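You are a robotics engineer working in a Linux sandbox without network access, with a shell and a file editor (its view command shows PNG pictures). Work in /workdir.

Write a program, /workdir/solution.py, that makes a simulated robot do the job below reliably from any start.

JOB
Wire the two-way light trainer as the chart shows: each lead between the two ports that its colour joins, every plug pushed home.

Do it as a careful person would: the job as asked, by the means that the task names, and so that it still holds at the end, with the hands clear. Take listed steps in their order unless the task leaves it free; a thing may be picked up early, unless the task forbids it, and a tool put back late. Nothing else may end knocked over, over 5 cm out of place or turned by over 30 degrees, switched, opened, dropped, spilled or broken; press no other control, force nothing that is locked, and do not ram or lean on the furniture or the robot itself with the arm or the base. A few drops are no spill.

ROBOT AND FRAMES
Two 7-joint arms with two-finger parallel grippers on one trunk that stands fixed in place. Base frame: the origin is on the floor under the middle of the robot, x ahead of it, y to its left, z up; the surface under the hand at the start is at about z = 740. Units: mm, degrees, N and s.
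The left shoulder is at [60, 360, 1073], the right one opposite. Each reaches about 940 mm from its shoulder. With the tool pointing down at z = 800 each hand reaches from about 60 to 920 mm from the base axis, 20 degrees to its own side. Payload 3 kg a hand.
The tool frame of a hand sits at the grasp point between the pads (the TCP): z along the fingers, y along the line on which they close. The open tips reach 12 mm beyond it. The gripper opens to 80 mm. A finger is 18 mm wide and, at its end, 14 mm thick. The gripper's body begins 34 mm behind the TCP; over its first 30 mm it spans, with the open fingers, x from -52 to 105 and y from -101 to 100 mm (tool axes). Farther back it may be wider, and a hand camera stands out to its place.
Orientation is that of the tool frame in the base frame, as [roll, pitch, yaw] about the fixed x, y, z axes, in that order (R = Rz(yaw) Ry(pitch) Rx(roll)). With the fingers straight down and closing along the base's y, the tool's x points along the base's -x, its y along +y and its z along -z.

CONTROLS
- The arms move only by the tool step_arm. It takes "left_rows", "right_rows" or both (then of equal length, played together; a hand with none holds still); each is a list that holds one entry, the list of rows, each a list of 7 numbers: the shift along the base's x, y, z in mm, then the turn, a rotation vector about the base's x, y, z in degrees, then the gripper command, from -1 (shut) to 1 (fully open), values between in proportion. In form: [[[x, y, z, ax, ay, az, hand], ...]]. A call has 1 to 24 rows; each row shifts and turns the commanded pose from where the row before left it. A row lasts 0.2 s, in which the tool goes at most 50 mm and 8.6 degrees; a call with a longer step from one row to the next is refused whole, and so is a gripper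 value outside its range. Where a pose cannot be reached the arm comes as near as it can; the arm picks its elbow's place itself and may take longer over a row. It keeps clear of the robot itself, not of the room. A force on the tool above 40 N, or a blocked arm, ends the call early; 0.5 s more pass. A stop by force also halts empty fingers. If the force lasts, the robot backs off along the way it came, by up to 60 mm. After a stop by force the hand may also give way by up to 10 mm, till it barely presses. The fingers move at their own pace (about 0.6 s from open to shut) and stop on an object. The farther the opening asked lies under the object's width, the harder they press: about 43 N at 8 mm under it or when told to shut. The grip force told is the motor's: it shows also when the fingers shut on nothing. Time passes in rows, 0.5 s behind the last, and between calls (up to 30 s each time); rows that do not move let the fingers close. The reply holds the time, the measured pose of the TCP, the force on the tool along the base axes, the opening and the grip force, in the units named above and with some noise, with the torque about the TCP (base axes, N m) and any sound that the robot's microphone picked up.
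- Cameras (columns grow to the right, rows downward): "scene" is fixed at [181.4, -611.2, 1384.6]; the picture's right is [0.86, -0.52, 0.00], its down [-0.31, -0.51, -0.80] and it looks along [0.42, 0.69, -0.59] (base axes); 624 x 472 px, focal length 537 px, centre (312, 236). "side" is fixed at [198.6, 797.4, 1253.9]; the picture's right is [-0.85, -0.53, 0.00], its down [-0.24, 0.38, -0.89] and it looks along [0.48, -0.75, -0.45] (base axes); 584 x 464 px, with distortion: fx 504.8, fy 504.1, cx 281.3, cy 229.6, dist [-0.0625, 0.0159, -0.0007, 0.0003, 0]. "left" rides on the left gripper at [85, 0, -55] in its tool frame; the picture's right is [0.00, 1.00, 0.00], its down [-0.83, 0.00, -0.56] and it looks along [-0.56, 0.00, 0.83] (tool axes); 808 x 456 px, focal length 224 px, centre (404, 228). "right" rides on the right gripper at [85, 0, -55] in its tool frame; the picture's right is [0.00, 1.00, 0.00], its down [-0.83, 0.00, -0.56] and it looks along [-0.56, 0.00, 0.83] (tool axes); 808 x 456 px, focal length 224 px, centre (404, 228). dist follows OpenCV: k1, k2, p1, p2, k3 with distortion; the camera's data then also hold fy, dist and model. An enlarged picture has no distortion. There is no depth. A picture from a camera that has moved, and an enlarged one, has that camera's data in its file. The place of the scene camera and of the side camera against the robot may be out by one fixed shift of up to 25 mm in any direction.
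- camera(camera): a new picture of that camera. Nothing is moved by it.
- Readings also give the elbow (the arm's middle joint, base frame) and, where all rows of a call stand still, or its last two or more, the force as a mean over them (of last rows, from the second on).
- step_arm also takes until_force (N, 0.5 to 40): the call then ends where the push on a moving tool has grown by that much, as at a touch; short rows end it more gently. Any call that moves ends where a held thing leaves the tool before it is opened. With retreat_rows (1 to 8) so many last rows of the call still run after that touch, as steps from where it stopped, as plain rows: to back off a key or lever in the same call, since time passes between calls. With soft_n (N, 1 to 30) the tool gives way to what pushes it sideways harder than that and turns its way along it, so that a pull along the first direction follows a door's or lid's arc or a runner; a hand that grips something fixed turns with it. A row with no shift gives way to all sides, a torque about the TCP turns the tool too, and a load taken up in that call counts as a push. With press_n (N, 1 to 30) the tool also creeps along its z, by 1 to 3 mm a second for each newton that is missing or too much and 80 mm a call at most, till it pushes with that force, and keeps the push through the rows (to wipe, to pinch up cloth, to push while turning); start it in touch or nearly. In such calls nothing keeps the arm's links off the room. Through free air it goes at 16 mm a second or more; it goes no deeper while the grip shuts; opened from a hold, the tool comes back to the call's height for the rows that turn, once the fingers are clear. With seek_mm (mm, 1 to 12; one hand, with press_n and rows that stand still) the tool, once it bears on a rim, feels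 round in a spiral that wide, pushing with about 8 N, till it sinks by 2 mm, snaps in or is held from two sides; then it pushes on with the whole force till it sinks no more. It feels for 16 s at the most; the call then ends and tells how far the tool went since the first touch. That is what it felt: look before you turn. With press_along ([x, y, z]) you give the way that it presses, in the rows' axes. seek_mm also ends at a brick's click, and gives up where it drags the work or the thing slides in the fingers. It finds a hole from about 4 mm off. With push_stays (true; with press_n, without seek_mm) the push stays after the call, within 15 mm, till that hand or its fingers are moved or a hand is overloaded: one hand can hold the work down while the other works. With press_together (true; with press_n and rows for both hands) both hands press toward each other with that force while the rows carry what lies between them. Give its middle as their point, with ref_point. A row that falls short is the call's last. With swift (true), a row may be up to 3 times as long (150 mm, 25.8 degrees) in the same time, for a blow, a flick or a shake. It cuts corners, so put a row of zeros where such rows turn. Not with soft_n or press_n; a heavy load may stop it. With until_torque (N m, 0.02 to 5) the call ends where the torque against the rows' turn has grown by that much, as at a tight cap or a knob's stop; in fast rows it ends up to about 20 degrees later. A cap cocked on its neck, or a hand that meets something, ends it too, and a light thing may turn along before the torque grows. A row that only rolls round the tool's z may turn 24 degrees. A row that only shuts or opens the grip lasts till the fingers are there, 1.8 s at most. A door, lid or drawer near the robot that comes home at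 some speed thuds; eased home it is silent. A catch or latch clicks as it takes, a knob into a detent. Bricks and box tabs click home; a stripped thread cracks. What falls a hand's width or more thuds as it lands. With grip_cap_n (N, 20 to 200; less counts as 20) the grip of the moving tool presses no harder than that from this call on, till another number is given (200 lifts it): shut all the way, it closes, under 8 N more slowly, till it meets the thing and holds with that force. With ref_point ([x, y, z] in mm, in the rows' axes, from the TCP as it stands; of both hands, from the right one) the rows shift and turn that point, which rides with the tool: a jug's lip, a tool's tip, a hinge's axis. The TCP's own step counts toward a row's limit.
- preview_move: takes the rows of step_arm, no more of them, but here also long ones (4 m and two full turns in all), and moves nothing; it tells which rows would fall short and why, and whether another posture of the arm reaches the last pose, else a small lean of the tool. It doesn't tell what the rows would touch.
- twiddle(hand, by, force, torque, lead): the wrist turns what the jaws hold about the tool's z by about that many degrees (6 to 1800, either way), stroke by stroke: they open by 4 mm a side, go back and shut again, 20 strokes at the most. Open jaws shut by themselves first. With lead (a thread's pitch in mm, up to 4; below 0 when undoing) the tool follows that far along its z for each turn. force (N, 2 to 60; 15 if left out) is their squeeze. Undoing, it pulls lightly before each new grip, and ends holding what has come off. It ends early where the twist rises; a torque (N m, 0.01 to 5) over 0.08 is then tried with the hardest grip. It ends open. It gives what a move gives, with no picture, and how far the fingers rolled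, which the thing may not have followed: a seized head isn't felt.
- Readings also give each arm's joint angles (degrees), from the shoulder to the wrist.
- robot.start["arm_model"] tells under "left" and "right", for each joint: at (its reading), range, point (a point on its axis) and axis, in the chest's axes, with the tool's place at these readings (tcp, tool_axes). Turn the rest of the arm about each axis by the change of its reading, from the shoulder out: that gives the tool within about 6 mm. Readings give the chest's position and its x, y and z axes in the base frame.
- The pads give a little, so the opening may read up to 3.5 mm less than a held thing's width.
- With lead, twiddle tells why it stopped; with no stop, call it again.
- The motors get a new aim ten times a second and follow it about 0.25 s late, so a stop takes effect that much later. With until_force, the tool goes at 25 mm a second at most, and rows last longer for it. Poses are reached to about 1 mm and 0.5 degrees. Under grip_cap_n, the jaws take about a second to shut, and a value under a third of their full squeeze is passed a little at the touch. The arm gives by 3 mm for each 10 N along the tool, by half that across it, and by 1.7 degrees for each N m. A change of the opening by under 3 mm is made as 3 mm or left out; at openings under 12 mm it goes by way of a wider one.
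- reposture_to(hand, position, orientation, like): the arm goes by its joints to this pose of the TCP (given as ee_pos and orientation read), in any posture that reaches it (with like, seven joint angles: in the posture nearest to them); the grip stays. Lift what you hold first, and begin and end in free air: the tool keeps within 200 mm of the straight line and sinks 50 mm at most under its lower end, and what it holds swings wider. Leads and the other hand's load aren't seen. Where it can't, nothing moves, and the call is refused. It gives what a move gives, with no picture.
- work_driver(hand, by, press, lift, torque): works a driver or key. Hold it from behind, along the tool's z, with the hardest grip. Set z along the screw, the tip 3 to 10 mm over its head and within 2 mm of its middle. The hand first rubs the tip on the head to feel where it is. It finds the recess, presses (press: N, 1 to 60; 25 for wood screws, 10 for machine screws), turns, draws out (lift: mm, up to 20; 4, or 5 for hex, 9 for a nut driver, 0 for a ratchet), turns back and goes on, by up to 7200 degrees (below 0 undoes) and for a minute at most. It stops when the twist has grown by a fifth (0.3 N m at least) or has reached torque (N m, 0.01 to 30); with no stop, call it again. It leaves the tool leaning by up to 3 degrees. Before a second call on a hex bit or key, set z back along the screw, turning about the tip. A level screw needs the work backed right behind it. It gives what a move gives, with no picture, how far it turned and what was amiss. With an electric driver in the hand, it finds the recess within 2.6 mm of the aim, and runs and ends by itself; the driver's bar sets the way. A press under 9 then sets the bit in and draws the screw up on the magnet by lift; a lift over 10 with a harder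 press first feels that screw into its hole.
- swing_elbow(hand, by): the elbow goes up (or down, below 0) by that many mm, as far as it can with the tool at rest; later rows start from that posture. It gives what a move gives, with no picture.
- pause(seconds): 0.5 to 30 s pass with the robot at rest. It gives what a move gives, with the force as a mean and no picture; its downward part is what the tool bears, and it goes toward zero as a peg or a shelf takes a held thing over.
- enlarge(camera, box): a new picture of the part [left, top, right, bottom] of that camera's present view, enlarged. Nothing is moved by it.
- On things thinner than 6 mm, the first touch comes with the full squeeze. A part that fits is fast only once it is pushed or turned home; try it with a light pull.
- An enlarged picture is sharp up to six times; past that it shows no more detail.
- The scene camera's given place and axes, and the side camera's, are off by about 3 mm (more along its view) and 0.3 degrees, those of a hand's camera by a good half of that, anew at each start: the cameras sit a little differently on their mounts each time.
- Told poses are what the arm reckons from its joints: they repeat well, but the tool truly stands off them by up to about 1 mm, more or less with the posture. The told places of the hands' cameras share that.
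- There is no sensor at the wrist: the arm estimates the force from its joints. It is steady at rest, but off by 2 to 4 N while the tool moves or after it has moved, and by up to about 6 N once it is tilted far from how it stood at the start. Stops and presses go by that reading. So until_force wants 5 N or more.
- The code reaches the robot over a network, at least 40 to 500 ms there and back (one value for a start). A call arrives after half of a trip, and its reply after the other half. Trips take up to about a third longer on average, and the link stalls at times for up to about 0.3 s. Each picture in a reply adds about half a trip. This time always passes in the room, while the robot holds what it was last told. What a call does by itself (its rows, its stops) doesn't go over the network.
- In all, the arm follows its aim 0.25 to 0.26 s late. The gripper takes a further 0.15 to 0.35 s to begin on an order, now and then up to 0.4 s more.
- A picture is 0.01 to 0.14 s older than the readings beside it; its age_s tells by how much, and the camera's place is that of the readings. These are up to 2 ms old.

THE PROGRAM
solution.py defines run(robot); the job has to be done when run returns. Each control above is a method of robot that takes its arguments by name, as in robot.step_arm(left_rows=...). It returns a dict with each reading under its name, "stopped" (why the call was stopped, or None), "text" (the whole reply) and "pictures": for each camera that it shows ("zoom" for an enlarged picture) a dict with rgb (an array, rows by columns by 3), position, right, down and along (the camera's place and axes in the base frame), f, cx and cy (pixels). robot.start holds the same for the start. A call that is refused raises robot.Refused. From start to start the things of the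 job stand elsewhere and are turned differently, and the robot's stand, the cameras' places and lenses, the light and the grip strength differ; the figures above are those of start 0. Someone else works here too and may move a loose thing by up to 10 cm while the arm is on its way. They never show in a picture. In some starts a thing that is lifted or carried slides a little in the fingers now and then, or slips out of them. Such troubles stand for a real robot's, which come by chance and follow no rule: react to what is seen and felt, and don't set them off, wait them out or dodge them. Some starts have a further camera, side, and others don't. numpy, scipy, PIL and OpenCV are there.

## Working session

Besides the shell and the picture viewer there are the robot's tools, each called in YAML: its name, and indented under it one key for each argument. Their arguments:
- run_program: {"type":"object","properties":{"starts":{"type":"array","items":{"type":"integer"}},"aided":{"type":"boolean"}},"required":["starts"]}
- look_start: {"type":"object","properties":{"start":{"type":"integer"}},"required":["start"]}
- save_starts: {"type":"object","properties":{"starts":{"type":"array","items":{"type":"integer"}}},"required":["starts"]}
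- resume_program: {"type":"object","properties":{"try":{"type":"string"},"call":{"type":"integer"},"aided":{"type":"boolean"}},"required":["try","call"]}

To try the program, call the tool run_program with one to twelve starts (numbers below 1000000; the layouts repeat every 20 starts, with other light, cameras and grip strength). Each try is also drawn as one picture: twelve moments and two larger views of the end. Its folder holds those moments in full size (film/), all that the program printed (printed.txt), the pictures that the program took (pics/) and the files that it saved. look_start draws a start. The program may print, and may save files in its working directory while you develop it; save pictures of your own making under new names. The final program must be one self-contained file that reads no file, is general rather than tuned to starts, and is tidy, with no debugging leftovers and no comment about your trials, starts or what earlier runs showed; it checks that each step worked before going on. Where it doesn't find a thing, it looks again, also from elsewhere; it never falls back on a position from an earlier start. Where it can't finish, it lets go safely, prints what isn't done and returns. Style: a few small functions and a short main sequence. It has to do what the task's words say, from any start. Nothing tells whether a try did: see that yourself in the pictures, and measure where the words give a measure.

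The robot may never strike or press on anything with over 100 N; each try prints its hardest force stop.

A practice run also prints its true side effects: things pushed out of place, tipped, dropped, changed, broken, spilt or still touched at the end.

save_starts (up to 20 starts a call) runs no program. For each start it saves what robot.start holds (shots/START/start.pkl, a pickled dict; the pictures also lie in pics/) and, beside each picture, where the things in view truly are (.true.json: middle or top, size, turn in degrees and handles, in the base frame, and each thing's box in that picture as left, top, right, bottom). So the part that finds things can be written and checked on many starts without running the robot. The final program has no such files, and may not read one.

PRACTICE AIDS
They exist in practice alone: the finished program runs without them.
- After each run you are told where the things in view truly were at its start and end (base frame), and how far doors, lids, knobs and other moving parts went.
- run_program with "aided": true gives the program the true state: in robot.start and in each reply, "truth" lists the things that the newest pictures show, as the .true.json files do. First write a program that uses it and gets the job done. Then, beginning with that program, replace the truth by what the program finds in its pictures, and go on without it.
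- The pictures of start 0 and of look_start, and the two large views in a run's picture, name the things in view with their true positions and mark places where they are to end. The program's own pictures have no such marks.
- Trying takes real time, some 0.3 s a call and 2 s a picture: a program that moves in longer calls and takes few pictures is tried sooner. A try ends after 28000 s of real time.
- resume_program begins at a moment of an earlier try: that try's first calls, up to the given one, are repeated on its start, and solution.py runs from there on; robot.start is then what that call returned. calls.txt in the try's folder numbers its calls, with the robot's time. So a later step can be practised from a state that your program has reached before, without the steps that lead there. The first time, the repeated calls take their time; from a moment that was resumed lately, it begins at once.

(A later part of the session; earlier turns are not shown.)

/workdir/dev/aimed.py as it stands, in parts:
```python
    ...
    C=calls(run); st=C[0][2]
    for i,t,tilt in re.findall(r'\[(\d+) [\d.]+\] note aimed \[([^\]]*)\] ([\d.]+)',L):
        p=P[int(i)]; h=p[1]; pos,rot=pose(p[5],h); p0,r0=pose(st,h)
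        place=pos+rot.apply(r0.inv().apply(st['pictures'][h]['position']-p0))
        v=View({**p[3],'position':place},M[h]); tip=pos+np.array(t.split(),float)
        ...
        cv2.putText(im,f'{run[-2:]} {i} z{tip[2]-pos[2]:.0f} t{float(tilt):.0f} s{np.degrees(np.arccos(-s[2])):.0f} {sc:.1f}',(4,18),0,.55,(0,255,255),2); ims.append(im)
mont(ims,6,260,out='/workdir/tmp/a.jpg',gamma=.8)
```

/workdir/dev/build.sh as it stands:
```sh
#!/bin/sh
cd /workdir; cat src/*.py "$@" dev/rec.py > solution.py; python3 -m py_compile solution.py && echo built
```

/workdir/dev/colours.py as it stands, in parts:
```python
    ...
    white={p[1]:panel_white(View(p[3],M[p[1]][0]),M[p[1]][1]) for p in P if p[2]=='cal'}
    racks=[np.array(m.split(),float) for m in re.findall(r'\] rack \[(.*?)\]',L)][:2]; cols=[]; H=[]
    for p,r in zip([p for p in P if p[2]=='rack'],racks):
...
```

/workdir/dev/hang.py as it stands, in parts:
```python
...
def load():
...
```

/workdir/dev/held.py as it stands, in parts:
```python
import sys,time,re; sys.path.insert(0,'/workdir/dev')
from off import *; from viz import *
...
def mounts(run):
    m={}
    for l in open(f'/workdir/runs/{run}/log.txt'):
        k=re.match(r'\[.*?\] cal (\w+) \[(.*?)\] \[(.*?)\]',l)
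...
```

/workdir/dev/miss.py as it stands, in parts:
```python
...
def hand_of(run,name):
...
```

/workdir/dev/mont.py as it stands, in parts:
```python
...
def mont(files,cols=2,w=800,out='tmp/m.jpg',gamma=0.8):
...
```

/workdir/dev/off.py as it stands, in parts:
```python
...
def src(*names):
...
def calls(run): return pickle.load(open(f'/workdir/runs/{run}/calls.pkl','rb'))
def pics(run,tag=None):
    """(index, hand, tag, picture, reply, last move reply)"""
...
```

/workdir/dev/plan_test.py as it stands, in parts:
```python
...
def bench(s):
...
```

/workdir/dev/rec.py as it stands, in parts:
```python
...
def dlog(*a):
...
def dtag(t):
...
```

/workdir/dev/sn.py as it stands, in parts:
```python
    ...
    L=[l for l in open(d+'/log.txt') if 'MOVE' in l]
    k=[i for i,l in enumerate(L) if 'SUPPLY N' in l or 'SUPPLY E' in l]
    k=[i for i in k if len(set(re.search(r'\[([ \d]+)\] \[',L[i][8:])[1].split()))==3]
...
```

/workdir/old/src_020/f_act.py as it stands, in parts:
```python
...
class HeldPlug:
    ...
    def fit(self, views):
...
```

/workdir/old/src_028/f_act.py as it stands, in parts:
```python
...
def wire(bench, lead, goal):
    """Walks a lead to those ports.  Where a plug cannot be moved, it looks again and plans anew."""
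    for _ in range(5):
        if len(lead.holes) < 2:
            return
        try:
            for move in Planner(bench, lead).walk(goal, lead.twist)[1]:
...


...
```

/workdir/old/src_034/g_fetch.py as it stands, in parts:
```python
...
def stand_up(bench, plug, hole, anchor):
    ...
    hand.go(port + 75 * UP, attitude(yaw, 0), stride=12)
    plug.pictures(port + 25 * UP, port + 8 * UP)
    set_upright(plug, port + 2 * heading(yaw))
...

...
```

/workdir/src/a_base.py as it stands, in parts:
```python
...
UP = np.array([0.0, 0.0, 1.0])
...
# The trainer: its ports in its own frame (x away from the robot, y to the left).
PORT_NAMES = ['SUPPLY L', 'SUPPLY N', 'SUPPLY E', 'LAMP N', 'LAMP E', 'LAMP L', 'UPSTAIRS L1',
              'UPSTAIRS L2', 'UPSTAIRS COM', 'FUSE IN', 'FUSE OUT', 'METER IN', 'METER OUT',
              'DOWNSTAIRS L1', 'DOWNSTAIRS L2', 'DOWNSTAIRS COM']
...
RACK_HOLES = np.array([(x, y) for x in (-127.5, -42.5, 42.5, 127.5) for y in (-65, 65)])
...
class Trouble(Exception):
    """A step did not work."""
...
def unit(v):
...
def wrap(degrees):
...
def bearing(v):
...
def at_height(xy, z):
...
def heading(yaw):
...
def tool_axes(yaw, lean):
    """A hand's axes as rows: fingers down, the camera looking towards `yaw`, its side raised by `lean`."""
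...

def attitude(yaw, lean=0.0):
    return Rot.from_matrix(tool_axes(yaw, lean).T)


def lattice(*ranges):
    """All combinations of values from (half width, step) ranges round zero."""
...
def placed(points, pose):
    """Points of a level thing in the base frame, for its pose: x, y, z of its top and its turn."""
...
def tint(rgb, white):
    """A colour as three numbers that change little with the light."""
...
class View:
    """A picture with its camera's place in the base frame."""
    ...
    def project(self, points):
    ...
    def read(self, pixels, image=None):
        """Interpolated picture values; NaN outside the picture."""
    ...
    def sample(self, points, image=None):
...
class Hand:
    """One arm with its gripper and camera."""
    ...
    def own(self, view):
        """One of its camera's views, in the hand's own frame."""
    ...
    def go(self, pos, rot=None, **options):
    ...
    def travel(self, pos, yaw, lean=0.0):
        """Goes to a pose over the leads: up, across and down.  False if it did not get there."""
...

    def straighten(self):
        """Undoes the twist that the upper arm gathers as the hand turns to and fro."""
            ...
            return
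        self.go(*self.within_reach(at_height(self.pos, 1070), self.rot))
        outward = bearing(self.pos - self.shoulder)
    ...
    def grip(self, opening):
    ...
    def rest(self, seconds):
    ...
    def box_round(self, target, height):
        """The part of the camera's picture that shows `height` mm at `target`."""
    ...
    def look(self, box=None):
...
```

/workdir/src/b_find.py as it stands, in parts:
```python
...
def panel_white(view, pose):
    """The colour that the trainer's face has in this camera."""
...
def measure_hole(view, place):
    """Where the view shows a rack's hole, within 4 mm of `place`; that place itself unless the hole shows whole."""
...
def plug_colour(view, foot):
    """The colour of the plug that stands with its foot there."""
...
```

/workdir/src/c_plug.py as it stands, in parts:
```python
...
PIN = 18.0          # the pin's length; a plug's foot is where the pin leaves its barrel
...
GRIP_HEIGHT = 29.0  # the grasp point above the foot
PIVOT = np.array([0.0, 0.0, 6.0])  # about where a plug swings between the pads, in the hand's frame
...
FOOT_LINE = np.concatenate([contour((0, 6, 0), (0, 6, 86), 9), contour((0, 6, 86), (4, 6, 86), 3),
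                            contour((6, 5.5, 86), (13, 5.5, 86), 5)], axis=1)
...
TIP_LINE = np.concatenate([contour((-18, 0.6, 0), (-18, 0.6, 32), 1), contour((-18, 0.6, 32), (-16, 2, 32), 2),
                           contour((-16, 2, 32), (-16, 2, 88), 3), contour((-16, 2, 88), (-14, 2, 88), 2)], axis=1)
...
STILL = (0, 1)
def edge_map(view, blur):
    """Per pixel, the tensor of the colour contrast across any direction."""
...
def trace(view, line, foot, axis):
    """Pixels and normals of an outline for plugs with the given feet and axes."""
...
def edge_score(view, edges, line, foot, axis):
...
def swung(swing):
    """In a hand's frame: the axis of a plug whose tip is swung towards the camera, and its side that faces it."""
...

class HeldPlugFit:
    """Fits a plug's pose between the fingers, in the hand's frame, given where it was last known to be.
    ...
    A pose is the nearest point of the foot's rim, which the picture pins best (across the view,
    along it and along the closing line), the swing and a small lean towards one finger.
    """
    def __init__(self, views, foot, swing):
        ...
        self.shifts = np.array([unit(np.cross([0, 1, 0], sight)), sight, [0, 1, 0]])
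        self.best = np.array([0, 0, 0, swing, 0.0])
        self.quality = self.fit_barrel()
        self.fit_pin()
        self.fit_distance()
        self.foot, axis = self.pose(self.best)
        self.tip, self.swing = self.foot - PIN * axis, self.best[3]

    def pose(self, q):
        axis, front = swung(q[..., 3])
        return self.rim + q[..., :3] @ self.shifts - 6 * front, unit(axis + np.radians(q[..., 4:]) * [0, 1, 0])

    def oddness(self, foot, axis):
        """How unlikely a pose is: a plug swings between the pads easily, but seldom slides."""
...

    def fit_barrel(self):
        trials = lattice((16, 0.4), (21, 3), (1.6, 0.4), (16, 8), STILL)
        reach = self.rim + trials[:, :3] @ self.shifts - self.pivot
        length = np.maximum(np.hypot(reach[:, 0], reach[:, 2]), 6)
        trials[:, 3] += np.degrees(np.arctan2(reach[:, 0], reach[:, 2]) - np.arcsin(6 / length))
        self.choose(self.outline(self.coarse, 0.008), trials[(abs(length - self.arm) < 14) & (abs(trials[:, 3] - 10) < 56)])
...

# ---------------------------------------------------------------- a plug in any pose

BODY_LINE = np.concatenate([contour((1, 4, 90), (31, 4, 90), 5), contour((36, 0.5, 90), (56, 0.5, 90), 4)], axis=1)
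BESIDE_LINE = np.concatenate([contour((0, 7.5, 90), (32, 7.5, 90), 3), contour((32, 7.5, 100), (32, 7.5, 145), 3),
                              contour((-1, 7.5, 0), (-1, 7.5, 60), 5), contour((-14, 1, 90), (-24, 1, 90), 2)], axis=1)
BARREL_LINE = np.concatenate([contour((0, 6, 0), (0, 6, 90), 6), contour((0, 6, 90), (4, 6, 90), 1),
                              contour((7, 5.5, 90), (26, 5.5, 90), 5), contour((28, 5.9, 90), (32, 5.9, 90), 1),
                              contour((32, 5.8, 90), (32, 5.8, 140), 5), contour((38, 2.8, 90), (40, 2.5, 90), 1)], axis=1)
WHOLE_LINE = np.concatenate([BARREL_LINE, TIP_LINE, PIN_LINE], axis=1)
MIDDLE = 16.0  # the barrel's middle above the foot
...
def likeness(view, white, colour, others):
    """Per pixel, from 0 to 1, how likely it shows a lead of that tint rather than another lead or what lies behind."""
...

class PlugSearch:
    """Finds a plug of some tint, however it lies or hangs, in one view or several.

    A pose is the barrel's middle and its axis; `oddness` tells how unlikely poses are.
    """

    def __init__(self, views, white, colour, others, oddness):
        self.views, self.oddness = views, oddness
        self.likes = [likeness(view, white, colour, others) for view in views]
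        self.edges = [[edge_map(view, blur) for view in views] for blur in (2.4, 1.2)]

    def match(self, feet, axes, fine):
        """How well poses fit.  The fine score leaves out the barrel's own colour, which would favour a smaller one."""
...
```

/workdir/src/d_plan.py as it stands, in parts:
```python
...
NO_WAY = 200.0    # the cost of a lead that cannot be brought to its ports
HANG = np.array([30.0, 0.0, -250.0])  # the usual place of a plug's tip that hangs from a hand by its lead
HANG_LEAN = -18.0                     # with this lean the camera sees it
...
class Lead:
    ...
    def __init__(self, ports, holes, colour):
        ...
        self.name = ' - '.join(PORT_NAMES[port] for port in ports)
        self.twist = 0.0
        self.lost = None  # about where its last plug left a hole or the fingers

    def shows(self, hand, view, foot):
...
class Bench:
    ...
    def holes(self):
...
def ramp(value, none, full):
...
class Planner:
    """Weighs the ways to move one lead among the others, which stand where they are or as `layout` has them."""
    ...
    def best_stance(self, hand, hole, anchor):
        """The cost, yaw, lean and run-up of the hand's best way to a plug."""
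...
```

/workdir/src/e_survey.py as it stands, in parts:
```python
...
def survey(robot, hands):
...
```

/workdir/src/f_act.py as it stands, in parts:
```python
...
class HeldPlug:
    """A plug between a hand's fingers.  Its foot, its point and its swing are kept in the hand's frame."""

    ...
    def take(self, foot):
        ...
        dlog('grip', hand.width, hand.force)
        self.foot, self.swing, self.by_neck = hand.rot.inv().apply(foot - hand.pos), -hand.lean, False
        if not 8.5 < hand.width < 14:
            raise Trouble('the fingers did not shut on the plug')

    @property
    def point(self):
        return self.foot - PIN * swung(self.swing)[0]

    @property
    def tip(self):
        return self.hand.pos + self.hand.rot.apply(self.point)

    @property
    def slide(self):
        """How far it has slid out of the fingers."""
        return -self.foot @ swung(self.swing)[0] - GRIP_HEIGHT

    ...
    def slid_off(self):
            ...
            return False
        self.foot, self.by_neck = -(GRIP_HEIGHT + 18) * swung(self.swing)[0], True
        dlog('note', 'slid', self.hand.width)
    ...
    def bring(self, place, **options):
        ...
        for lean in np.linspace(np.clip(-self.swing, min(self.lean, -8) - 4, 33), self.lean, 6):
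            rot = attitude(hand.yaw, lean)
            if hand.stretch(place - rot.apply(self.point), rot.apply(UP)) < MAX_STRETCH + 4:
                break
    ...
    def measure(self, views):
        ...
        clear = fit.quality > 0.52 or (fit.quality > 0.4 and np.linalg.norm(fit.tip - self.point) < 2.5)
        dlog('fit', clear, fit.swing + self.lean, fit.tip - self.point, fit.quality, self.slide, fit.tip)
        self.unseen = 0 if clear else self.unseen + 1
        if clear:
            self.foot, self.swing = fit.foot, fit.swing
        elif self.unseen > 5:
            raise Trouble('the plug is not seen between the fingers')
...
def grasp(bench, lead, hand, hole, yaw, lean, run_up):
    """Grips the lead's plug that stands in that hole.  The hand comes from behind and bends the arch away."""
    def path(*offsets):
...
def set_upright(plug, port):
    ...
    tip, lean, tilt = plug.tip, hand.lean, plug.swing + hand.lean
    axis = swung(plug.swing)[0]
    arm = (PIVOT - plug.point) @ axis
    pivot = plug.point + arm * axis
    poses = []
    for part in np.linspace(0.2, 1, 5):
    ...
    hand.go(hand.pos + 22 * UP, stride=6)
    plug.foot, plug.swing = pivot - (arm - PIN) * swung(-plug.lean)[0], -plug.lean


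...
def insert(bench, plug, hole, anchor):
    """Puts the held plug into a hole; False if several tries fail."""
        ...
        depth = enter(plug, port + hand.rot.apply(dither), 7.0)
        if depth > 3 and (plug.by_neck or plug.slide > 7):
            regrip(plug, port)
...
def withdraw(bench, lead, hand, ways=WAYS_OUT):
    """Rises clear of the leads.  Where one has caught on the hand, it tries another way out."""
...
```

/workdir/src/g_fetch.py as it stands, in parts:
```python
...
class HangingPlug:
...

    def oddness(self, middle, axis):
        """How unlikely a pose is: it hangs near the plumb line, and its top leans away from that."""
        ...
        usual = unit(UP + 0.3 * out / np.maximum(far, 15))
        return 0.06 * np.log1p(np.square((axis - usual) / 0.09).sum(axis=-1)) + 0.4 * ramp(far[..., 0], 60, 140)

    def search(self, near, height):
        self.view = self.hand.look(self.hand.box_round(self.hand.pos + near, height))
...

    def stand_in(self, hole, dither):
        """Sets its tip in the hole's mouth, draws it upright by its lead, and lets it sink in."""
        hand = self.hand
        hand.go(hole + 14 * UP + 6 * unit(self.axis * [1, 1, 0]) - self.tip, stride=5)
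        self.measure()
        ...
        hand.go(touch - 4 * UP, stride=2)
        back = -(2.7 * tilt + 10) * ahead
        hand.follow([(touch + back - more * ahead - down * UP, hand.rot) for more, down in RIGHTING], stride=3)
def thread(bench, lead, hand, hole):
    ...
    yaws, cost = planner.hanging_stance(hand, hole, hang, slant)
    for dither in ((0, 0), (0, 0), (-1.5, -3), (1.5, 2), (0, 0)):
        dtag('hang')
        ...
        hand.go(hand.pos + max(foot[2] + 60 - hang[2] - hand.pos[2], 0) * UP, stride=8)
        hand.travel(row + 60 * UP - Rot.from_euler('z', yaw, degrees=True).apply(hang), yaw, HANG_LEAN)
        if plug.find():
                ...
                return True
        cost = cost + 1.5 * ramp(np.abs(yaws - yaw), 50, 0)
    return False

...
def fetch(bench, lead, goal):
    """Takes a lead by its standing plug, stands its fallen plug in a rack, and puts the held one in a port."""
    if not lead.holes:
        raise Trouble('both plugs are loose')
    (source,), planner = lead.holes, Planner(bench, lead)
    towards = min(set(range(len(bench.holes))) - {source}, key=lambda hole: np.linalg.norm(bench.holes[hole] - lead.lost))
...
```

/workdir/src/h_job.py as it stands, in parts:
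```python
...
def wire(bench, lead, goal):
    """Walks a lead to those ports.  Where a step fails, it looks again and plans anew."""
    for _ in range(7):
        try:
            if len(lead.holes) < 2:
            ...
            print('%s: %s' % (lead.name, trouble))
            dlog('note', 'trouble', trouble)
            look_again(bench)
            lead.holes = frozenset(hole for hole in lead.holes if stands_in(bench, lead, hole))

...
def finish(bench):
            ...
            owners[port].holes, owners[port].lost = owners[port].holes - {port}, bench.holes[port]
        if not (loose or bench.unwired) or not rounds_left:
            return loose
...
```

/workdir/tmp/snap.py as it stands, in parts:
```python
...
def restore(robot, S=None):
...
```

```bash
cd /workdir && python3 - <<'E'
p='src/c_plug.py'; s=open(p).read()
a=s.index("    def match(self, feet, axes, fine):")
s=s[:a]+'''    def best(self, middles, axes):
        """Of these poses, the one whose colour and outline fit best: its score, the barrel's middle, and its axis."""
        middles, axes = (part.reshape(-1, 3) for part in np.broadcast_arrays(middles, unit(axes)))
        view, feet = self.view, middles - MIDDLE * axes
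        body, beside = (np.nan_to_num(view.read(trace(view, line, feet, axes)[0], self.like), nan=0.2).mean(axis=-1)
                        for line in (BODY_LINE, BESIDE_LINE))
        outline = edge_score(view, self.coarse, BARREL_LINE, feet, axes)
        sideways = np.linalg.norm(np.cross(axes, unit(feet - view.origin)), axis=-1)
        scores = (body - 1.5 * beside) * (0.1 + outline + np.minimum(sideways, 0.5)) - self.oddness(middles, axes)
        return scores.max(), middles[scores.argmax()], axes[scores.argmax()]

    def around(self, middle, axis, *ranges):
        """Poses near that one: shifted across the plug, along it and along the view, turned, and tipped."""
        sight, q = unit(middle - self.view.origin), lattice(*ranges)
        across = unit(np.cross(sight, axis))
        return (middle + q[:, :3] @ [across, np.cross(across, sight), sight],
                Rot.from_rotvec(q[:, 3:] @ [sight, across], degrees=True).apply(axis))

    def refine(self, middle, axis):
        for step in (1.5, 0.8):
            ranges = step * np.array([(2, 1), (2, 1), (24, 8), (7, 3.5), (7, 3.5)])
            score, middle, axis = self.best(*self.around(middle, axis, *ranges))
        return score, middle, axis

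    def polish(self, middle, axis):
        """The pose near that one whose whole outline, with the pin's, fits best."""
        for edges, ranges in ((self.coarse, ((1.4, 0.7), (6.4, 0.8), (36, 12), (8, 4), (40, 8))),
                              (self.coarse, ((0.6, 0.3), (1.5, 0.5), (15, 5), (3, 1.5), (12, 3))),
                              (self.fine, ((0.3, 0.15), (0.6, 0.2), (6, 2), (1, 1), (3, 1)))):
            middles, axes = self.around(middle, axis, *ranges)
            scores = edge_score(self.view, edges, WHOLE_LINE, middles - MIDDLE * axes, axes)
            best = (scores - 0.2 * self.oddness(middles, axes)).argmax()
            middle, axis = middles[best], axes[best]
        return scores[best], middle, axis

    def find(self, grid):
        """The same, for a plug that shows in line with one of a grid's places that are not NaN."""
        scale = self.view.f / np.linalg.norm(np.nanmean(grid, axis=(0, 1)) - self.view.origin)
        barrels = ndimage.minimum_filter(self.like - ndimage.grey_opening(self.like, int(24 * scale)), int(6 * scale))
        solid = np.sqrt(np.nan_to_num(self.view.sample(np.nan_to_num(grid), barrels)))
        solid = ndimage.gaussian_filter(solid, 1) * np.isfinite(grid[..., 0])
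        peaks = np.argsort(-solid * (solid == ndimage.maximum_filter(solid, 7)), axis=None)[:12]
        axes = lattice(*[(1, 0.2)] * 3)
        axes = unit(axes[(np.abs(axes).max(axis=1) > 0.99) & (axes[:, 2] > -0.1)])
        starts = [self.best(peak + np.arange(-15, 16, 3)[:, None, None] * axes, axes)
                  for peak in grid.reshape(-1, 3)[peaks]]
        fits = [self.refine(*start[1:]) for start in sorted(starts, key=lambda fit: -fit[0])[:5]]
        fits.sort(key=lambda fit: -fit[0])
        return max((self.polish(*fit[1:]) for fit in fits[:2]), key=lambda fit: fit[0])
'''
a=s.index('class PlugSearch:'); b=s.index('    def best(self, middles, axes):')
s=s[:a]+'''class PlugSearch:
    """Finds a plug of some tint in a view, however it hangs.

    A pose is the barrel's middle and its axis; `oddness` tells how unlikely poses are.
    """

    def __init__(self, view, white, colour, others, oddness):
        self.view, self.oddness = view, oddness
        self.like = likeness(view, white, colour, others)
        self.coarse, self.fine = edge_map(view, 2.4), edge_map(view, 1.2)

'''+s[b:]
open(p,'w').write(s)
p='src/g_fetch.py'; s=open(p).read()
a=s.index("    def search(self, near, height):"); b=s.index("    def stand_in(self")
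s=s[:a]+'''    def search(self, near, reach, height):
        """Lets it come to rest and looks for it within `reach` of that place; False if it is not seen."""
        hand = self.hand
        hand.rest(3)
        self.view = hand.look(hand.box_round(hand.pos + near - 10 * UP, height))
        grid = at_height(np.mgrid[-reach:reach:2, -reach:reach:2].transpose(1, 2, 0), 0) + hand.pos + near
        sights = [unit(point - self.view.origin) for point in (grid, hand.pos + hand.rot.apply([0, 0, 18]))]
        grid[sights[0] @ sights[1] > 0.984] = np.nan  # the plug between the fingers shows there
        score, middle, axis = PlugSearch(self.view, hand.white, *self.tints, self.oddness).find(grid)
        dlog('note', 'hangs', score, middle - 34 * axis - hand.pos, np.degrees(np.arccos(axis[2])), wrap(bearing(axis) - hand.yaw))
        if score > 0.45:
            self.middle, self.axis = middle - hand.pos, axis
        return score > 0.45

    def find(self):
        return any(self.search(15 * heading(self.hand.yaw) - 178 * UP, 100, height) for height in (170, 280))

'''+s[b:]
s=s.replace("return 0.06 * np.log1p(","return 0.035 * np.log1p(")
open(p,'w').write(s)
E
cat > dev/aimed2.py <<'E'
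import sys,re; sys.path.insert(0,'/workdir/dev')
from held import *; from mont import mont
import multiprocessing as mp, types
g=src(); g['dlog']=lambda *a:None; globals().update(g)
F='/workdir/tmp/aimed.pkl'
if len(sys.argv)>1:
  J=[]
  for run in sys.argv[1:]:
    PP=pics(run); P={p[0]:p for p in PP}; L=open(f'/workdir/runs/{run}/log.txt').read(); M=mounts(run)
    V=lambda p:View(p[3],M[p[1]][0]); white={p[1]:panel_white(V(p),M[p[1]][1]) for p in PP if p[2]=='cal'}; cols=[]
    for p,r in zip([p for p in PP if p[2]=='rack'],[np.array(m.split(),float) for m in re.findall(r'\] rack \[(.*?)\]',L)][:2]):
        cols+=list(tint(np.reshape([plug_colour(V(p),f) for f in placed(RACK_HOLES,np.r_[r[:2],762,r[2]])],(-1,2,3)).mean(1),white[p[1]]))
    st=calls(run)[0][2]
    for i,t in re.findall(r'\[(\d+) [\d.]+\] note aimed \[([^\]]*)\]',L):
        i=int(i); name=re.findall(r'MOVE (.*?) (?:left|right)',L[:L.index(f'[{i} ')])[-1]
        k=['FUSE OUT','SUPPLY E','UPSTAIRS L1','SUPPLY L','SUPPLY N','METER OUT','LAMP L','UPSTAIRS L2'].index(name.split(' - ')[0]); S=[]
        for p in ([p for p in PP if p[0]<i][-1],P[i]):
            h=p[1]; pos,rot=pose(p[5],h); p0,r0=pose(st,h)
            S.append(({**p[3],'position':pos+rot.apply(r0.inv().apply(st['pictures'][h]['position']-p0))},pos,rot))
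        J.append((run,i,S,M[h][0],white[h],cols[k],cols[:k]+cols[k+1:],np.array(t.split(),float)))
  pickle.dump(J,open(F,'wb'))
J=pickle.load(open(F,'rb'))
def one(j):
    run,i,S,m,white,col,oth,old=j; t0=time.time()
    hp=HangingPlug.__new__(HangingPlug); hp.tints=col,oth; R=[]
    for n,(pic,pos,rot) in enumerate(S):
        v=View(pic,m); g['dlog']=lambda *a:R.append(a[2:])
        hp.hand=types.SimpleNamespace(pos=pos,rot=rot,white=white,yaw=bearing(rot.apply([0,1,0]))-90,rest=lambda s:0,box_round=lambda *a:0,look=lambda b:v)
        ok=hp.search(15*heading(hp.hand.yaw)-178*UP,100,0) if n==0 else hp.search(getattr(hp,'middle',-178*UP),40,0)
    im=pic['rgb'][:,:,::-1].copy()
    if hasattr(hp,'middle'):
        for q in trace(v,WHOLE_LINE,pos+hp.middle-16*hp.axis,hp.axis)[0]: cv2.circle(im,tuple(int(k) for k in q),2,(0,255,0),-1)
    x,y=v.project(pos+old).astype(int); cv2.circle(im,(int(x),int(y)),3,(0,0,255),-1)
    im=np.pad(im,((150,300),(150,150),(0,0)))[y+150-90:y+150+270,x:x+300].copy()
    cv2.putText(im,f'{run[-2:]} {i} {time.time()-t0:.0f}s',(4,18),0,.65,(0,255,255),2)
    for n,r in enumerate(R): cv2.putText(im,f'q{r[0]:.2f} z{r[1][2]:.0f} t{r[2]:.0f} a{r[3]:.0f}',(4,325+25*n),0,.7,(0,255,255),2)
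    return im
mont(mp.Pool(2).map(one,J),8,200,out='/workdir/tmp/a.jpg',gamma=.8)
E
time python3 dev/aimed2.py 054_start82 054_start78 041_start46 050_start68 051_start58 038_start0 038_start1 038_start12 038_start9
```

```text
real	1m39.280s
user	2m44.758s
sys	0m4.787s
```

View /workdir/tmp/a.jpg

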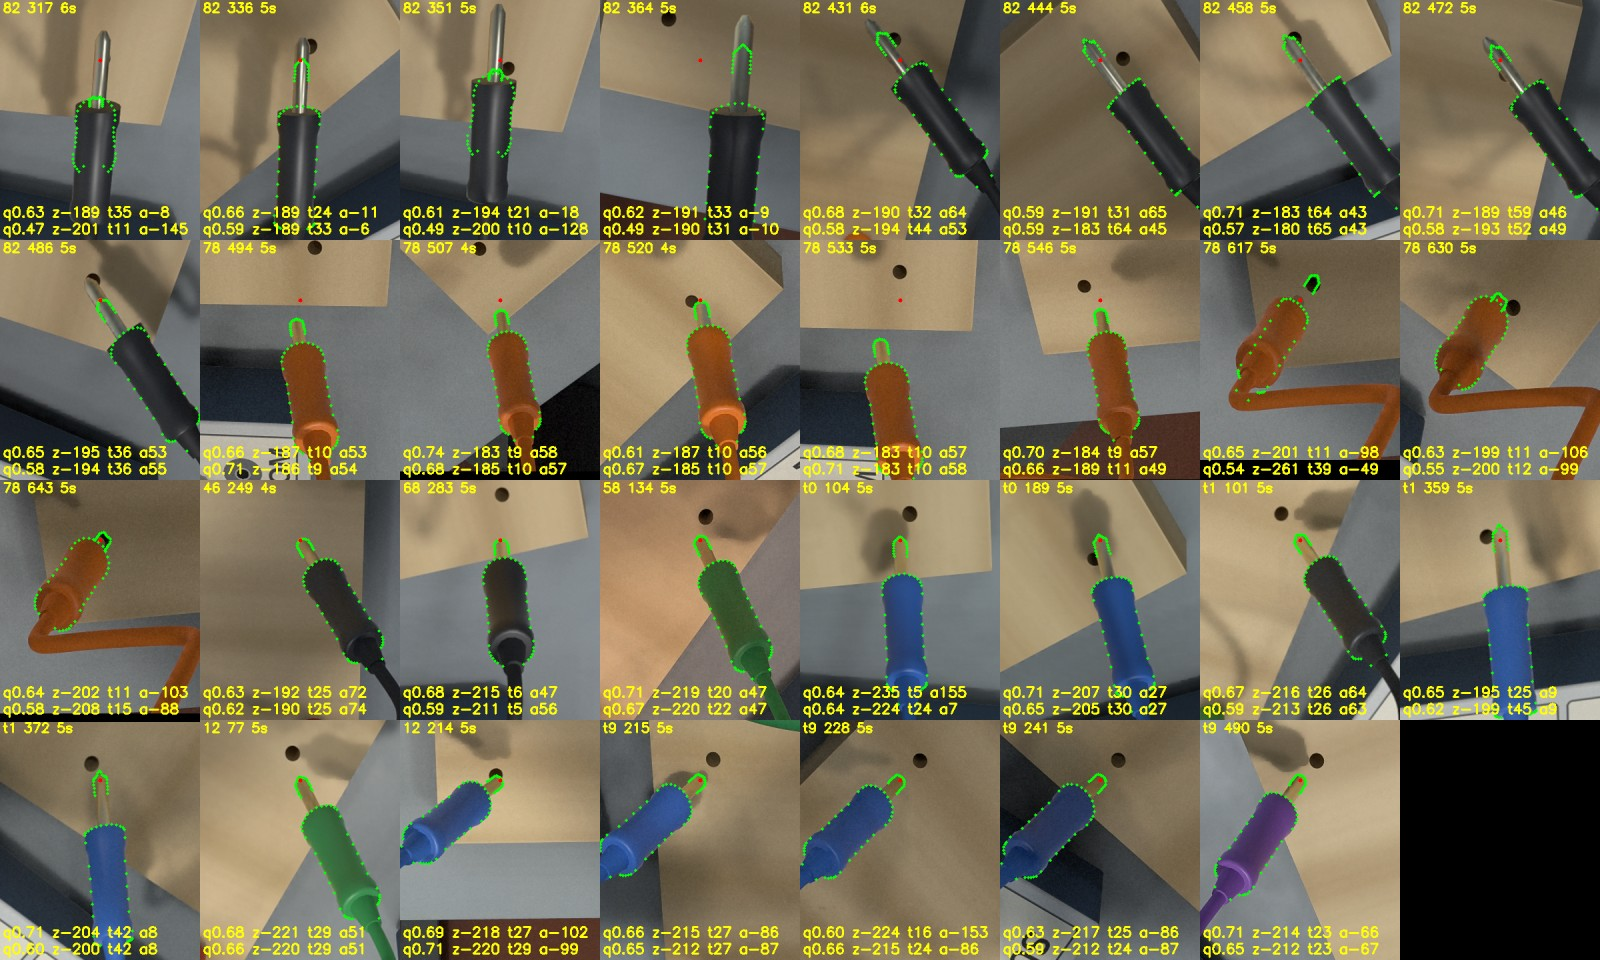

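```bash
cd /workdir && python3 - <<'E'
p='src/c_plug.py'; s=open(p).read()
s=s.replace('''        view, feet = self.view, middles - MIDDLE * axes
        body, beside = (np.nan_to_num(view.read(trace(view, line, feet, axes)[0], self.like), nan=0.2).mean(axis=-1)
                        for line in (BODY_LINE, BESIDE_LINE))
        outline = edge_score(view, self.coarse, BARREL_LINE, feet, axes)
        sideways = np.linalg.norm(np.cross(axes, unit(feet - view.origin)), axis=-1)
''','''        feet = middles - MIDDLE * axes
        body, beside = (self.colour_score(line, feet, axes) for line in (BODY_LINE, BESIDE_LINE))
        outline = edge_score(self.view, self.coarse, BARREL_LINE, feet, axes)
        sideways = np.linalg.norm(np.cross(axes, unit(feet - self.view.origin)), axis=-1)
''')
s=s.replace('''    def best(self, middles, axes):
''','''    def colour_score(self, line, feet, axes):
        return np.nan_to_num(self.view.read(trace(self.view, line, feet, axes)[0], self.like), nan=0.2).mean(axis=-1)

    def best(self, middles, axes):
''')
s=s.replace('''            scores = edge_score(self.view, edges, WHOLE_LINE, middles - MIDDLE * axes, axes)
            best = (scores - 0.2 * self.oddness(middles, axes)).argmax()
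''','''            feet = middles - MIDDLE * axes
            scores = edge_score(self.view, edges, WHOLE_LINE, feet, axes)
            best = (scores - 0.4 * self.colour_score(BESIDE_LINE, feet, axes) - 0.2 * self.oddness(middles, axes)).argmax()
''')
# held plug: sideways lean
s=s.replace('''        self.quality = self.fit_barrel()
''','''        self.quality, self.best = self.fit_barrel(1.6)
        if self.quality < 0.62:
            quality, leaning = self.best_of(8.0)
''')
s=s.replace('''        self.best = np.array([0, 0, 0, swing, 0.0])
        self.quality, self.best = self.fit_barrel(1.6)
        if self.quality < 0.62:
            quality, leaning = self.best_of(8.0)
''','''        self.quality = self.fit_barrel(1.6)
        if self.quality < 0.62:  # held by its very end, a plug can lean far towards one finger
            straight, quality = self.best, self.fit_barrel(8.0)
            self.best, self.quality = (self.best, quality) if quality > self.quality + 0.08 else (straight, self.quality)
''')
s=s.replace('''    def fit_barrel(self):
        trials = lattice((16, 0.4), (21, 3), (1.6, 0.4), (16, 8), STILL)
        reach = self.rim + trials[:, :3] @ self.shifts - self.pivot
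        length = np.maximum(np.hypot(reach[:, 0], reach[:, 2]), 6)
''','''    def fit_barrel(self, aside):
        trials = lattice((16, 0.4), (21, 3), (aside, 0.4), (16, 8), STILL)
        rims = self.rim + trials[:, :3] @ self.shifts
        reach = rims - self.pivot
        length = np.maximum(np.hypot(reach[:, 0], reach[:, 2]), 6)
        trials[:, 4] = -np.degrees(np.arctan2(rims[:, 1], length)) * (np.abs(rims[:, 1]) > 2.4)
''')
s=s.replace("self.tip, self.swing = self.foot - PIN * axis, self.best[3]","self.tip, self.swing, self.askew = self.foot - PIN * axis, *self.best[3:]")
open(p,'w').write(s)
p='dev/aimed2.py'; s=open(p).read()
s=s.replace("np.array(t.split(),float)))","np.array(t.split(),float),true_hang(P[i],pos)))").replace("F='/workdir","""def true_hang(p,pos):
    T=[t['centre'] for t in (p[4].get('truth') or []) if t['name'].endswith('plug') and np.linalg.norm((t['centre']-pos)[:2])<60 and 130<pos[2]-t['centre'][2]<230 and t['centre'][2]>795]
    return T[0]-pos if T else None
F='/workdir""").replace("oth,old=j","oth,old,true=j").replace("    return im\n","""    if true is not None:
        e=hp.middle-5*hp.axis-true; s=unit(pos+true-v.origin); print(run,i,'along',round(e@s,1),'rest',e-(e@s)*s,flush=True)
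    return im
""")
open(p,'w').write(s)
E
cat > dev/lean.py <<'E'
import sys; sys.path.insert(0,'/workdir/dev')
from miss import *
run='054_start82'; P={p[0]:p for p in pics(run,'first')}; M=mounts(run); h=hand_of(run,'left'); h.mount=M['left'][0]
t0=time.time(); V=[h.own(View(P[i][3])) for i in (227,229)]
f=HeldPlugFit(V,np.array([-2.0,0,28.5]),-4.0); print(f.quality,f.best,f.foot,f.tip,time.time()-t0)
im=P[229][3]['rgb'][:,:,::-1].copy()
for L in (FOOT_LINE,TIP_LINE):
    for q in trace(V[1],L,*f.pose(f.best))[0]: cv2.circle(im,tuple(int(k) for k in q),1,(0,255,0),-1)
cv2.imwrite('/workdir/tmp/b.jpg',cv2.resize(im[120:400,280:540],None,fx=2,fy=2))
E
python3 dev/lean.py; time python3 dev/aimed2.py 054_start78 041_start46 051_start58 038_start0 038_start1 038_start12 038_start9
```

```text
0.676388183160254 [ 7.11  9.9  -5.6  -3.67 11.61] [-3.57 -5.66 40.62] [-4.7  -9.23 58.23] 3.3216917514801025
051_start58 134 along 2.3 rest [ 0.05 -0.64  0.21]
038_start0 104 along 2.6 rest [-0.14 -1.09 -0.6 ]
041_start46 249 along 1.9 rest [-0.39  0.44  0.28]
038_start0 189 along 0.5 rest [ 0.13 -0.62 -0.27]
038_start12 77 along 4.0 rest [-0.17  0.66 -0.11]
038_start1 101 along -3.6 rest [-1.55  0.37  0.64]
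038_start12 214 along 2.3 rest [-0.55  0.43  0.31]
038_start1 359 along -7.1 rest [-2.06 -0.17  0.19]
038_start9 228 along -1.1 rest [0.07 0.19 0.09]
038_start9 241 along -5.0 rest [-0.21 -0.26  0.07]
real	1m34.981s
user	2m22.340s
sys	0m15.704s
```

View /workdir/tmp/a.jpg

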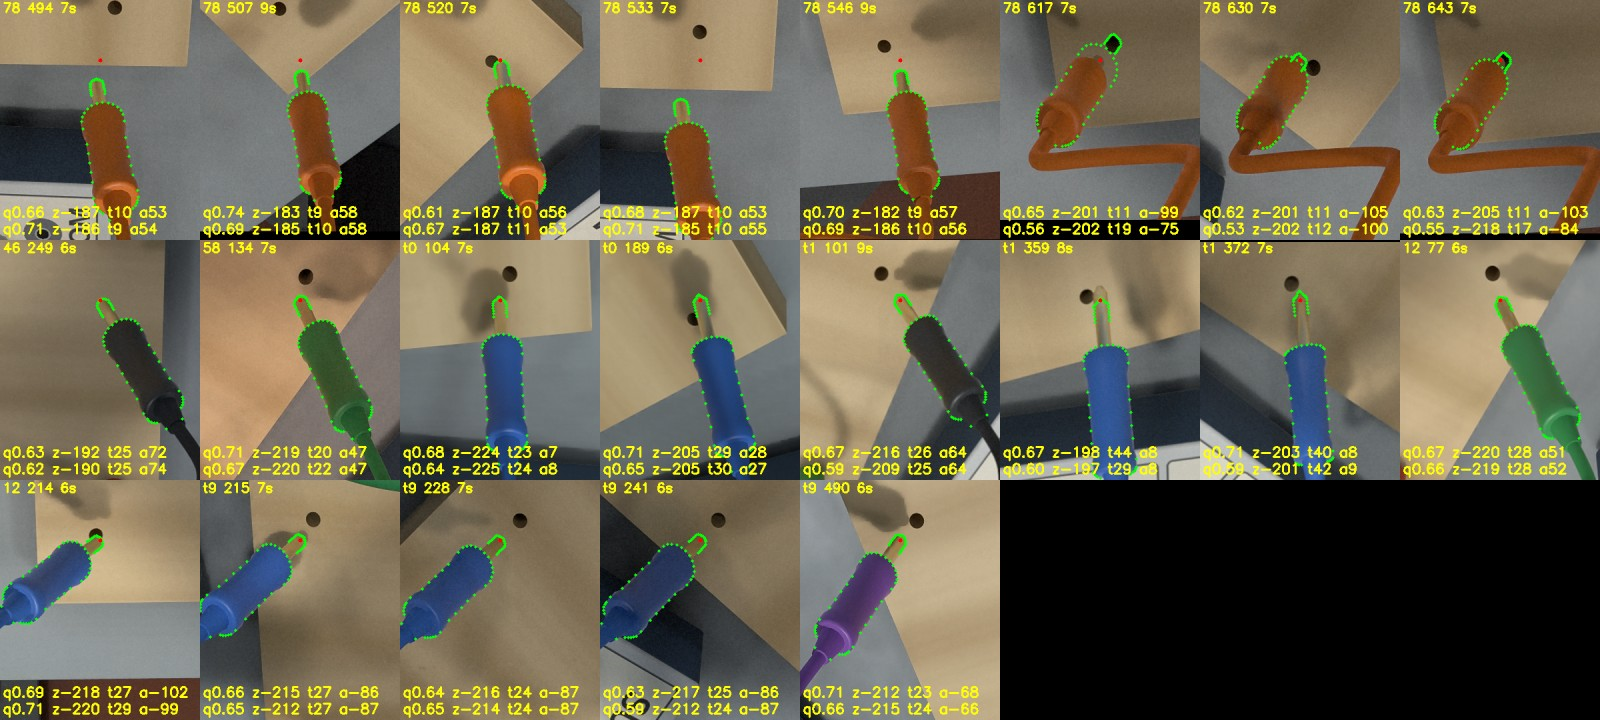

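View /workdir/tmp/b.jpg

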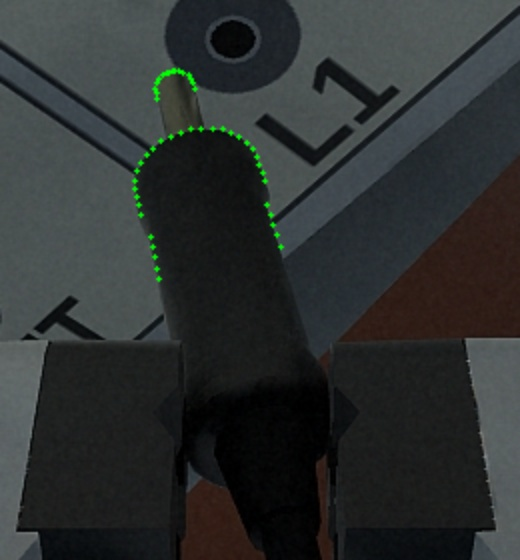

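```bash
cd /workdir && python3 - <<'E'
def sub(p,*pairs):
    s=open(p).read()
    for a,b in pairs:
        assert s.count(a)==1,(p,a,s.count(a)); s=s.replace(a,b)
    open(p,'w').write(s)
sub('src/f_act.py',
('''Its foot, its point and its swing are kept in the hand's frame."""''','''Its foot, its point and its angles are kept in the hand's frame."""'''),
('''        self.foot, self.swing, self.by_neck = hand.rot.inv().apply(foot - hand.pos), -hand.lean, False
''','''        self.foot, self.by_neck = hand.rot.inv().apply(foot - hand.pos), False
        self.swing, self.askew = -hand.lean, 0.0
'''),
('''    @property
    def point(self):
        return self.foot - PIN * swung(self.swing)[0]
''','''    @property
    def axis(self):
        return plug_axis(self.swing, self.askew)

    @property
    def point(self):
        return self.foot - PIN * self.axis
'''),
("return -self.foot @ swung(self.swing)[0] - GRIP_HEIGHT","return -self.foot @ self.axis - GRIP_HEIGHT"),
("-(GRIP_HEIGHT + 18) * swung(self.swing)[0], True","-(GRIP_HEIGHT + 18) * self.axis, True"),
('''            rot = attitude(hand.yaw, lean)
            if hand.stretch''','''            rot = attitude(hand.yaw, lean, self.askew)
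            if hand.stretch'''),
("            self.foot, self.swing = fit.foot, fit.swing\n","            self.foot, self.swing, self.askew = fit.foot, fit.swing, fit.askew * (abs(fit.askew) > 6.5)\n"),
("fit.quality, self.slide, fit.tip)","fit.quality, self.slide, fit.tip, fit.askew)"),
('''    axis = swung(plug.swing)[0]
    arm = (PIVOT - plug.point) @ axis
    pivot = plug.point + arm * axis
''','''    arm = (PIVOT - plug.point) @ plug.axis
    pivot = plug.point + arm * plug.axis
'''),
("    plug.foot, plug.swing = pivot - (arm - PIN) * swung(-plug.lean)[0], -plug.lean\n","    plug.swing, plug.askew = -plug.lean, 0.0\n    plug.foot = pivot - (arm - PIN) * plug.axis\n"),
("(plug.by_neck or plug.slide > 7)","(plug.by_neck or plug.askew or plug.slide > 7)"),
)
sub('src/a_base.py',
('''def attitude(yaw, lean=0.0):
    return Rot.from_matrix(tool_axes(yaw, lean).T)
''','''def attitude(yaw, lean=0.0, roll=0.0):
    return Rot.from_rotvec(-roll * heading(yaw), degrees=True) * Rot.from_matrix(tool_axes(yaw, lean).T)
'''),
("    def straighten(self):","    def straighten(self, z=1070.0):"),
("at_height(self.pos, 1070), self.rot","at_height(self.pos, z), self.rot"),
)
sub('src/c_plug.py',
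('''class HeldPlugFit:''','''def plug_axis(swing, askew):
    """The same axis, where the plug also leans towards one finger."""
    return unit(swung(swing)[0] + np.multiply.outer(np.radians(askew), [0, 1, 0]))


class HeldPlugFit:'''),
('''        axis, front = swung(q[..., 3])
        return self.rim + q[..., :3] @ self.shifts - 6 * front, unit(axis + np.radians(q[..., 4:]) * [0, 1, 0])
''','''        return self.rim + q[..., :3] @ self.shifts - 6 * swung(q[..., 3])[1], plug_axis(q[..., 3], q[..., 4])
'''),
("the swing and a small lean towards one finger","the swing and the lean towards one finger"),
("# ---------------------------------------------------------------- a plug in any pose","# ---------------------------------------------------------------- a hanging plug's pose"),
)
s=open('src/g_fetch.py').read()
a=s.index('        hand.go(hole + 14 * UP + 6'); b=s.index("        back = -(2.7")
s=s[:a]+'''        hand.go(hole - 16 * self.sight + 11 * unit(np.cross(self.sight, self.axis)) - self.tip, stride=5)
        self.search(self.middle, 36, 100)
        ahead, tilt = unit(self.axis * [1, 1, 0]), np.degrees(np.arccos(self.axis[2]))
        touch = measure_hole(self.view, hole) - self.tip + (0.5 + dither[0]) * ahead
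        dlog('note', 'aimed', self.tip, tilt)
        hand.go(touch - 14 * self.sight, stride=2)
        hand.rest(2)
        dtag('right')
        touch += (1 + dither[1]) * self.sight
        hand.go(touch + 4.5 * self.sight, stride=2)  # along the line of sight, on which its distance matters least
        dtag('touch'); hand.look(hand.box_round(hole + 10 * UP, 100))
'''+s[b:]
open('src/g_fetch.py','w').write(s)
sub('src/g_fetch.py',
('''    def oddness(self, middle, axis):''','''    @property
    def sight(self):
        return unit(self.tip - self.hand.rot.apply(self.hand.eye.origin))

    def oddness(self, middle, axis):'''),
("((0, 0), (0, 0), (-1.5, -3), (1.5, 2), (0, 0))","((0, 0), (0, 4), (-1.5, -3), (1.5, 2), (0, 0))"),
('''        hand.travel(row + 60 * UP''','''        hand.straighten(HANG_Z)
        hand.travel(row + 60 * UP'''),
('''        cost = cost + 1.5 * ramp(np.abs(yaws - yaw), 50, 0)
''','''        cost = cost + 1.5 * ramp(np.abs(yaws - yaw), 50, 0)
'''),
('''    if not lead.holes:
        raise Trouble('both plugs are loose')
''',''),
)
sub('src/d_plan.py',
('''        self.twist = 0.0
        self.lost = None  # about where its last plug left a hole or the fingers
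''','''        self.twist, self.setbacks = 0.0, 0
        self.lost = None  # about where its last plug left a hole or the fingers

    @property
    def given_up(self):
        return not self.holes or self.setbacks > 8
'''),
("HANG = np.array([30.0, 0.0, -250.0])","HANG = np.array([30.0, 0.0, -230.0])"),
)
sub('src/h_job.py',
('''    for _ in range(7):
        try:''','''    for _ in range(5):
        if lead.given_up:
            return
        try:'''),
('''            dlog('note', 'trouble', trouble)
''','''            dlog('note', 'trouble', trouble)
            lead.setbacks += 1
'''),
('''        if not (loose or bench.unwired) or not rounds_left:''','''        if not rounds_left or (not loose and all(lead.given_up for lead in bench.unwired)):'''),
)
E
cat > dev/lean2.py <<'E'
import sys; sys.path.insert(0,'/workdir/dev')
from miss import *
import multiprocessing as mp
r=attitude(30,4,11.6); print(r.apply(plug_axis(-4,11.6)))
def one(run):
    L=open(f'/workdir/runs/{run}/log.txt').read(); out=[]
    F=[(int(i),float(q)) for i,q in re.findall(r'\[(\d+) [\d.]+\] fit \w+ \S+ \[.*?\] (\S+)',L)]
    I=[(i,q) for i,q in F if q<0.625]
    if not I: return run,len(F),out
    PP=pics(run); M=mounts(run)
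    for i,q in I[:4]:
        a,b=[p for p in PP if p[0]<=i][-2:]; h=hand_of(run,b[1]); h.mount=M[b[1]][0]
        f=HeldPlugFit([h.own(View(p[3])) for p in (a,b)],np.array([-2.0,0,28.5]),-4.0); out.append((i,q,round(f.quality,2),round(f.swing),round(f.askew,1)))
    return run,len(F),out
for r in mp.Pool(2).map(one,[f'054_start{k}' for k in range(72,84)]+[f'050_start{k}' for k in (60,62,64,68)]): print(r)
E
time python3 dev/lean2.py 2>&1 | sed 's/np.float64//g'; cat runs/054*/log.txt | grep ' fit ' | awk '{print $0}' | grep -o '\] [01]\.[0-9][0-9] ' | sort | uniq -c | head -20 | tr '\n' ' '
```

```text
[-0.2   0.34  0.92]
('054_start72', 25, [(153, 0.57, (0.57), 8, (-0.2)), (383, 0.46, (0.45), -11, (0.0)), (410, 0.62, (0.61), -10, (-0.5)), (525, 0.6, (0.61), 14, (0.0))])
('054_start73', 19, [(379, 0.61, (0.61), -1, (-0.2)), (463, 0.6, (0.6), -4, (-0.2))])
('054_start74', 18, [(315, 0.51, (0.51), 0, (0.2)), (351, 0.6, (0.61), -1, (0.2))])
('054_start75', 20, [(291, 0.48, (0.48), 5, (0.2)), (347, 0.6, (0.6), -2, (-0.2)), (399, 0.6, (0.6), -3, (0.0)), (427, 0.61, (0.61), 7, (0.5))])
('054_start76', 22, [(286, 0.59, (0.6), -8, (0.0)), (295, 0.61, (0.61), -9, (-0.2)), (378, 0.58, (0.58), -4, (-0.5)), (576, 0.62, (0.63), -1, (0.0))])
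('054_start77', 19, [(38, 0.58, (0.58), -3, (-0.8)), (205, 0.59, (0.58), -2, (0.2)), (231, 0.58, (0.58), 2, (-0.2)), (289, 0.58, (0.58), -1, (0.0))])
('054_start78', 25, [(117, 0.62, (0.62), 0, (0.5)), (313, 0.61, (0.61), -10, (-0.2))])
('054_start79', 20, [(38, 0.59, (0.6), -3, (-0.8)), (282, 0.54, (0.54), -1, (0.0)), (334, 0.47, (0.47), -27, (6.0)), (515, 0.6, (0.61), -2, (-0.5))])
('054_start80', 18, [(312, 0.61, (0.61), -4, (0.0)), (366, 0.61, (0.61), -1, (-0.5)), (509, 0.59, (0.6), -1, (0.8))])
('054_start81', 20, [(38, 0.61, (0.6), -3, (-0.2)), (207, 0.62, (0.62), -1, (-0.5)), (405, 0.59, (0.59), -2, (0.5)), (431, 0.45, (0.44), -17, (2.2))])
('054_start82', 47, [(172, 0.62, (0.63), -1, (0.0)), (229, 0.52, (0.68), -4, (11.6)), (240, 0.5, (0.49), -27, (-2.5)), (244, 0.51, (0.49), -3, (-4.5))])
('054_start83', 20, [(322, 0.55, (0.55), -1, (1.0))])
('050_start60', 20, [(66, 0.62, (0.63), -2, (-0.5)), (373, 0.6, (0.61), -2, (-0.8)), (536, 0.6, (0.59), -2, (-0.5))])
('050_start62', 20, [(170, 0.62, (0.62), -2, (-0.2)), (484, 0.61, (0.62), -2, (-0.5))])
('050_start64', 19, [(383, 0.6, (0.6), -2, (0.5)), (411, 0.56, (0.57), 0, (0.8))])
('050_start68', 20, [(400, 0.55, (0.55), -2, (0.2)), (428, 0.6, (0.6), -11, (-0.2)), (455, 0.57, (0.57), -2, (0.2))])
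      1 ] 0.41        2 ] 0.45        1 ] 0.46        3 ] 0.47        2 ] 0.48        1 ] 0.50        2 ] 0.51        2 ] 0.52        1 ] 0.54        1 ] 0.55        1 ] 0.57        4 ] 0.58        6 ] 0.59        6 ] 0.60        7 ] 0.61        7 ] 0.62       14 ] 0.63       16 ] 0.64       25 ] 0.65       20 ] 0.66  
real	1m20.540s
user	2m5.335s
sys	0m26.797s
```

```bash
cd /workdir && sed -i 's/Rot.from_rotvec(-roll \* heading(yaw), degrees=True)/Rot.from_rotvec(roll * heading(yaw), degrees=True)/' src/a_base.py && python3 dev/snap.py 054_start82 225 && cat > dev/e28.py <<'E'

# ---- dev: leaning plug (resume) / threading of kinked leads (fresh start)
def run(robot):
    if robot.start['clock'] > 0:
        bench = restore(robot); hand = bench.hands[0]; lead = bench.leads[2]
        plug = HeldPlug(hand, hand.pos - 29 * UP, 4.0)
        print(insert(bench, plug, 13, 10)); hand.grip(24.0); lead.holes = frozenset((10, 13)); withdraw(bench, lead, hand); dtag('after'); hand.look()
        return
    bench = survey(robot, [Hand(robot, 'left'), Hand(robot, 'right')])
    rng = np.random.default_rng(int(abs(bench.trainer[0]) * 1000 + bench.hands[0].white[0] * 100))
    for k in (rng.choice([0, 1, 2]), rng.choice([4, 5, 6])):
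        lead, = [l for l in bench.leads if 16 + 2 * k in l.holes]
        hole = 16 + 2 * k + rng.integers(2); hand = bench.hands[k // 4]
        try:
            _, yaw, lean, run_up = Planner(bench, lead).best_stance(hand, hole ^ 1, hole)
            with working(bench, lead, hand, hole ^ 1, yaw):
                grasp(bench, lead, hand, hole ^ 1, yaw, lean, run_up)
            lead.holes, lead.lost = frozenset([hole]), bench.holes[hole ^ 1]
            fetch(bench, lead, lead.ports); print(k, 'ok')
        except Trouble as t:
            print(k, t); break
E
dev/build.sh tmp/snap.py dev/e28.py; python3 - <<'E'
import sys; sys.path.insert(0,'/workdir/dev')
from off import *
g=src(); print(g['attitude'](30,4,11.6).apply(g['plug_axis'](-4,11.6)))
E
```

```text
[575.21  48.54 779.76  -0.13] [{16, 17}, {2, 4}, {10}, {22, 23}, {1, 3}, {26, 27}, {28, 29}, {30, 31}]
built
[ 0. -0.  1.]
```

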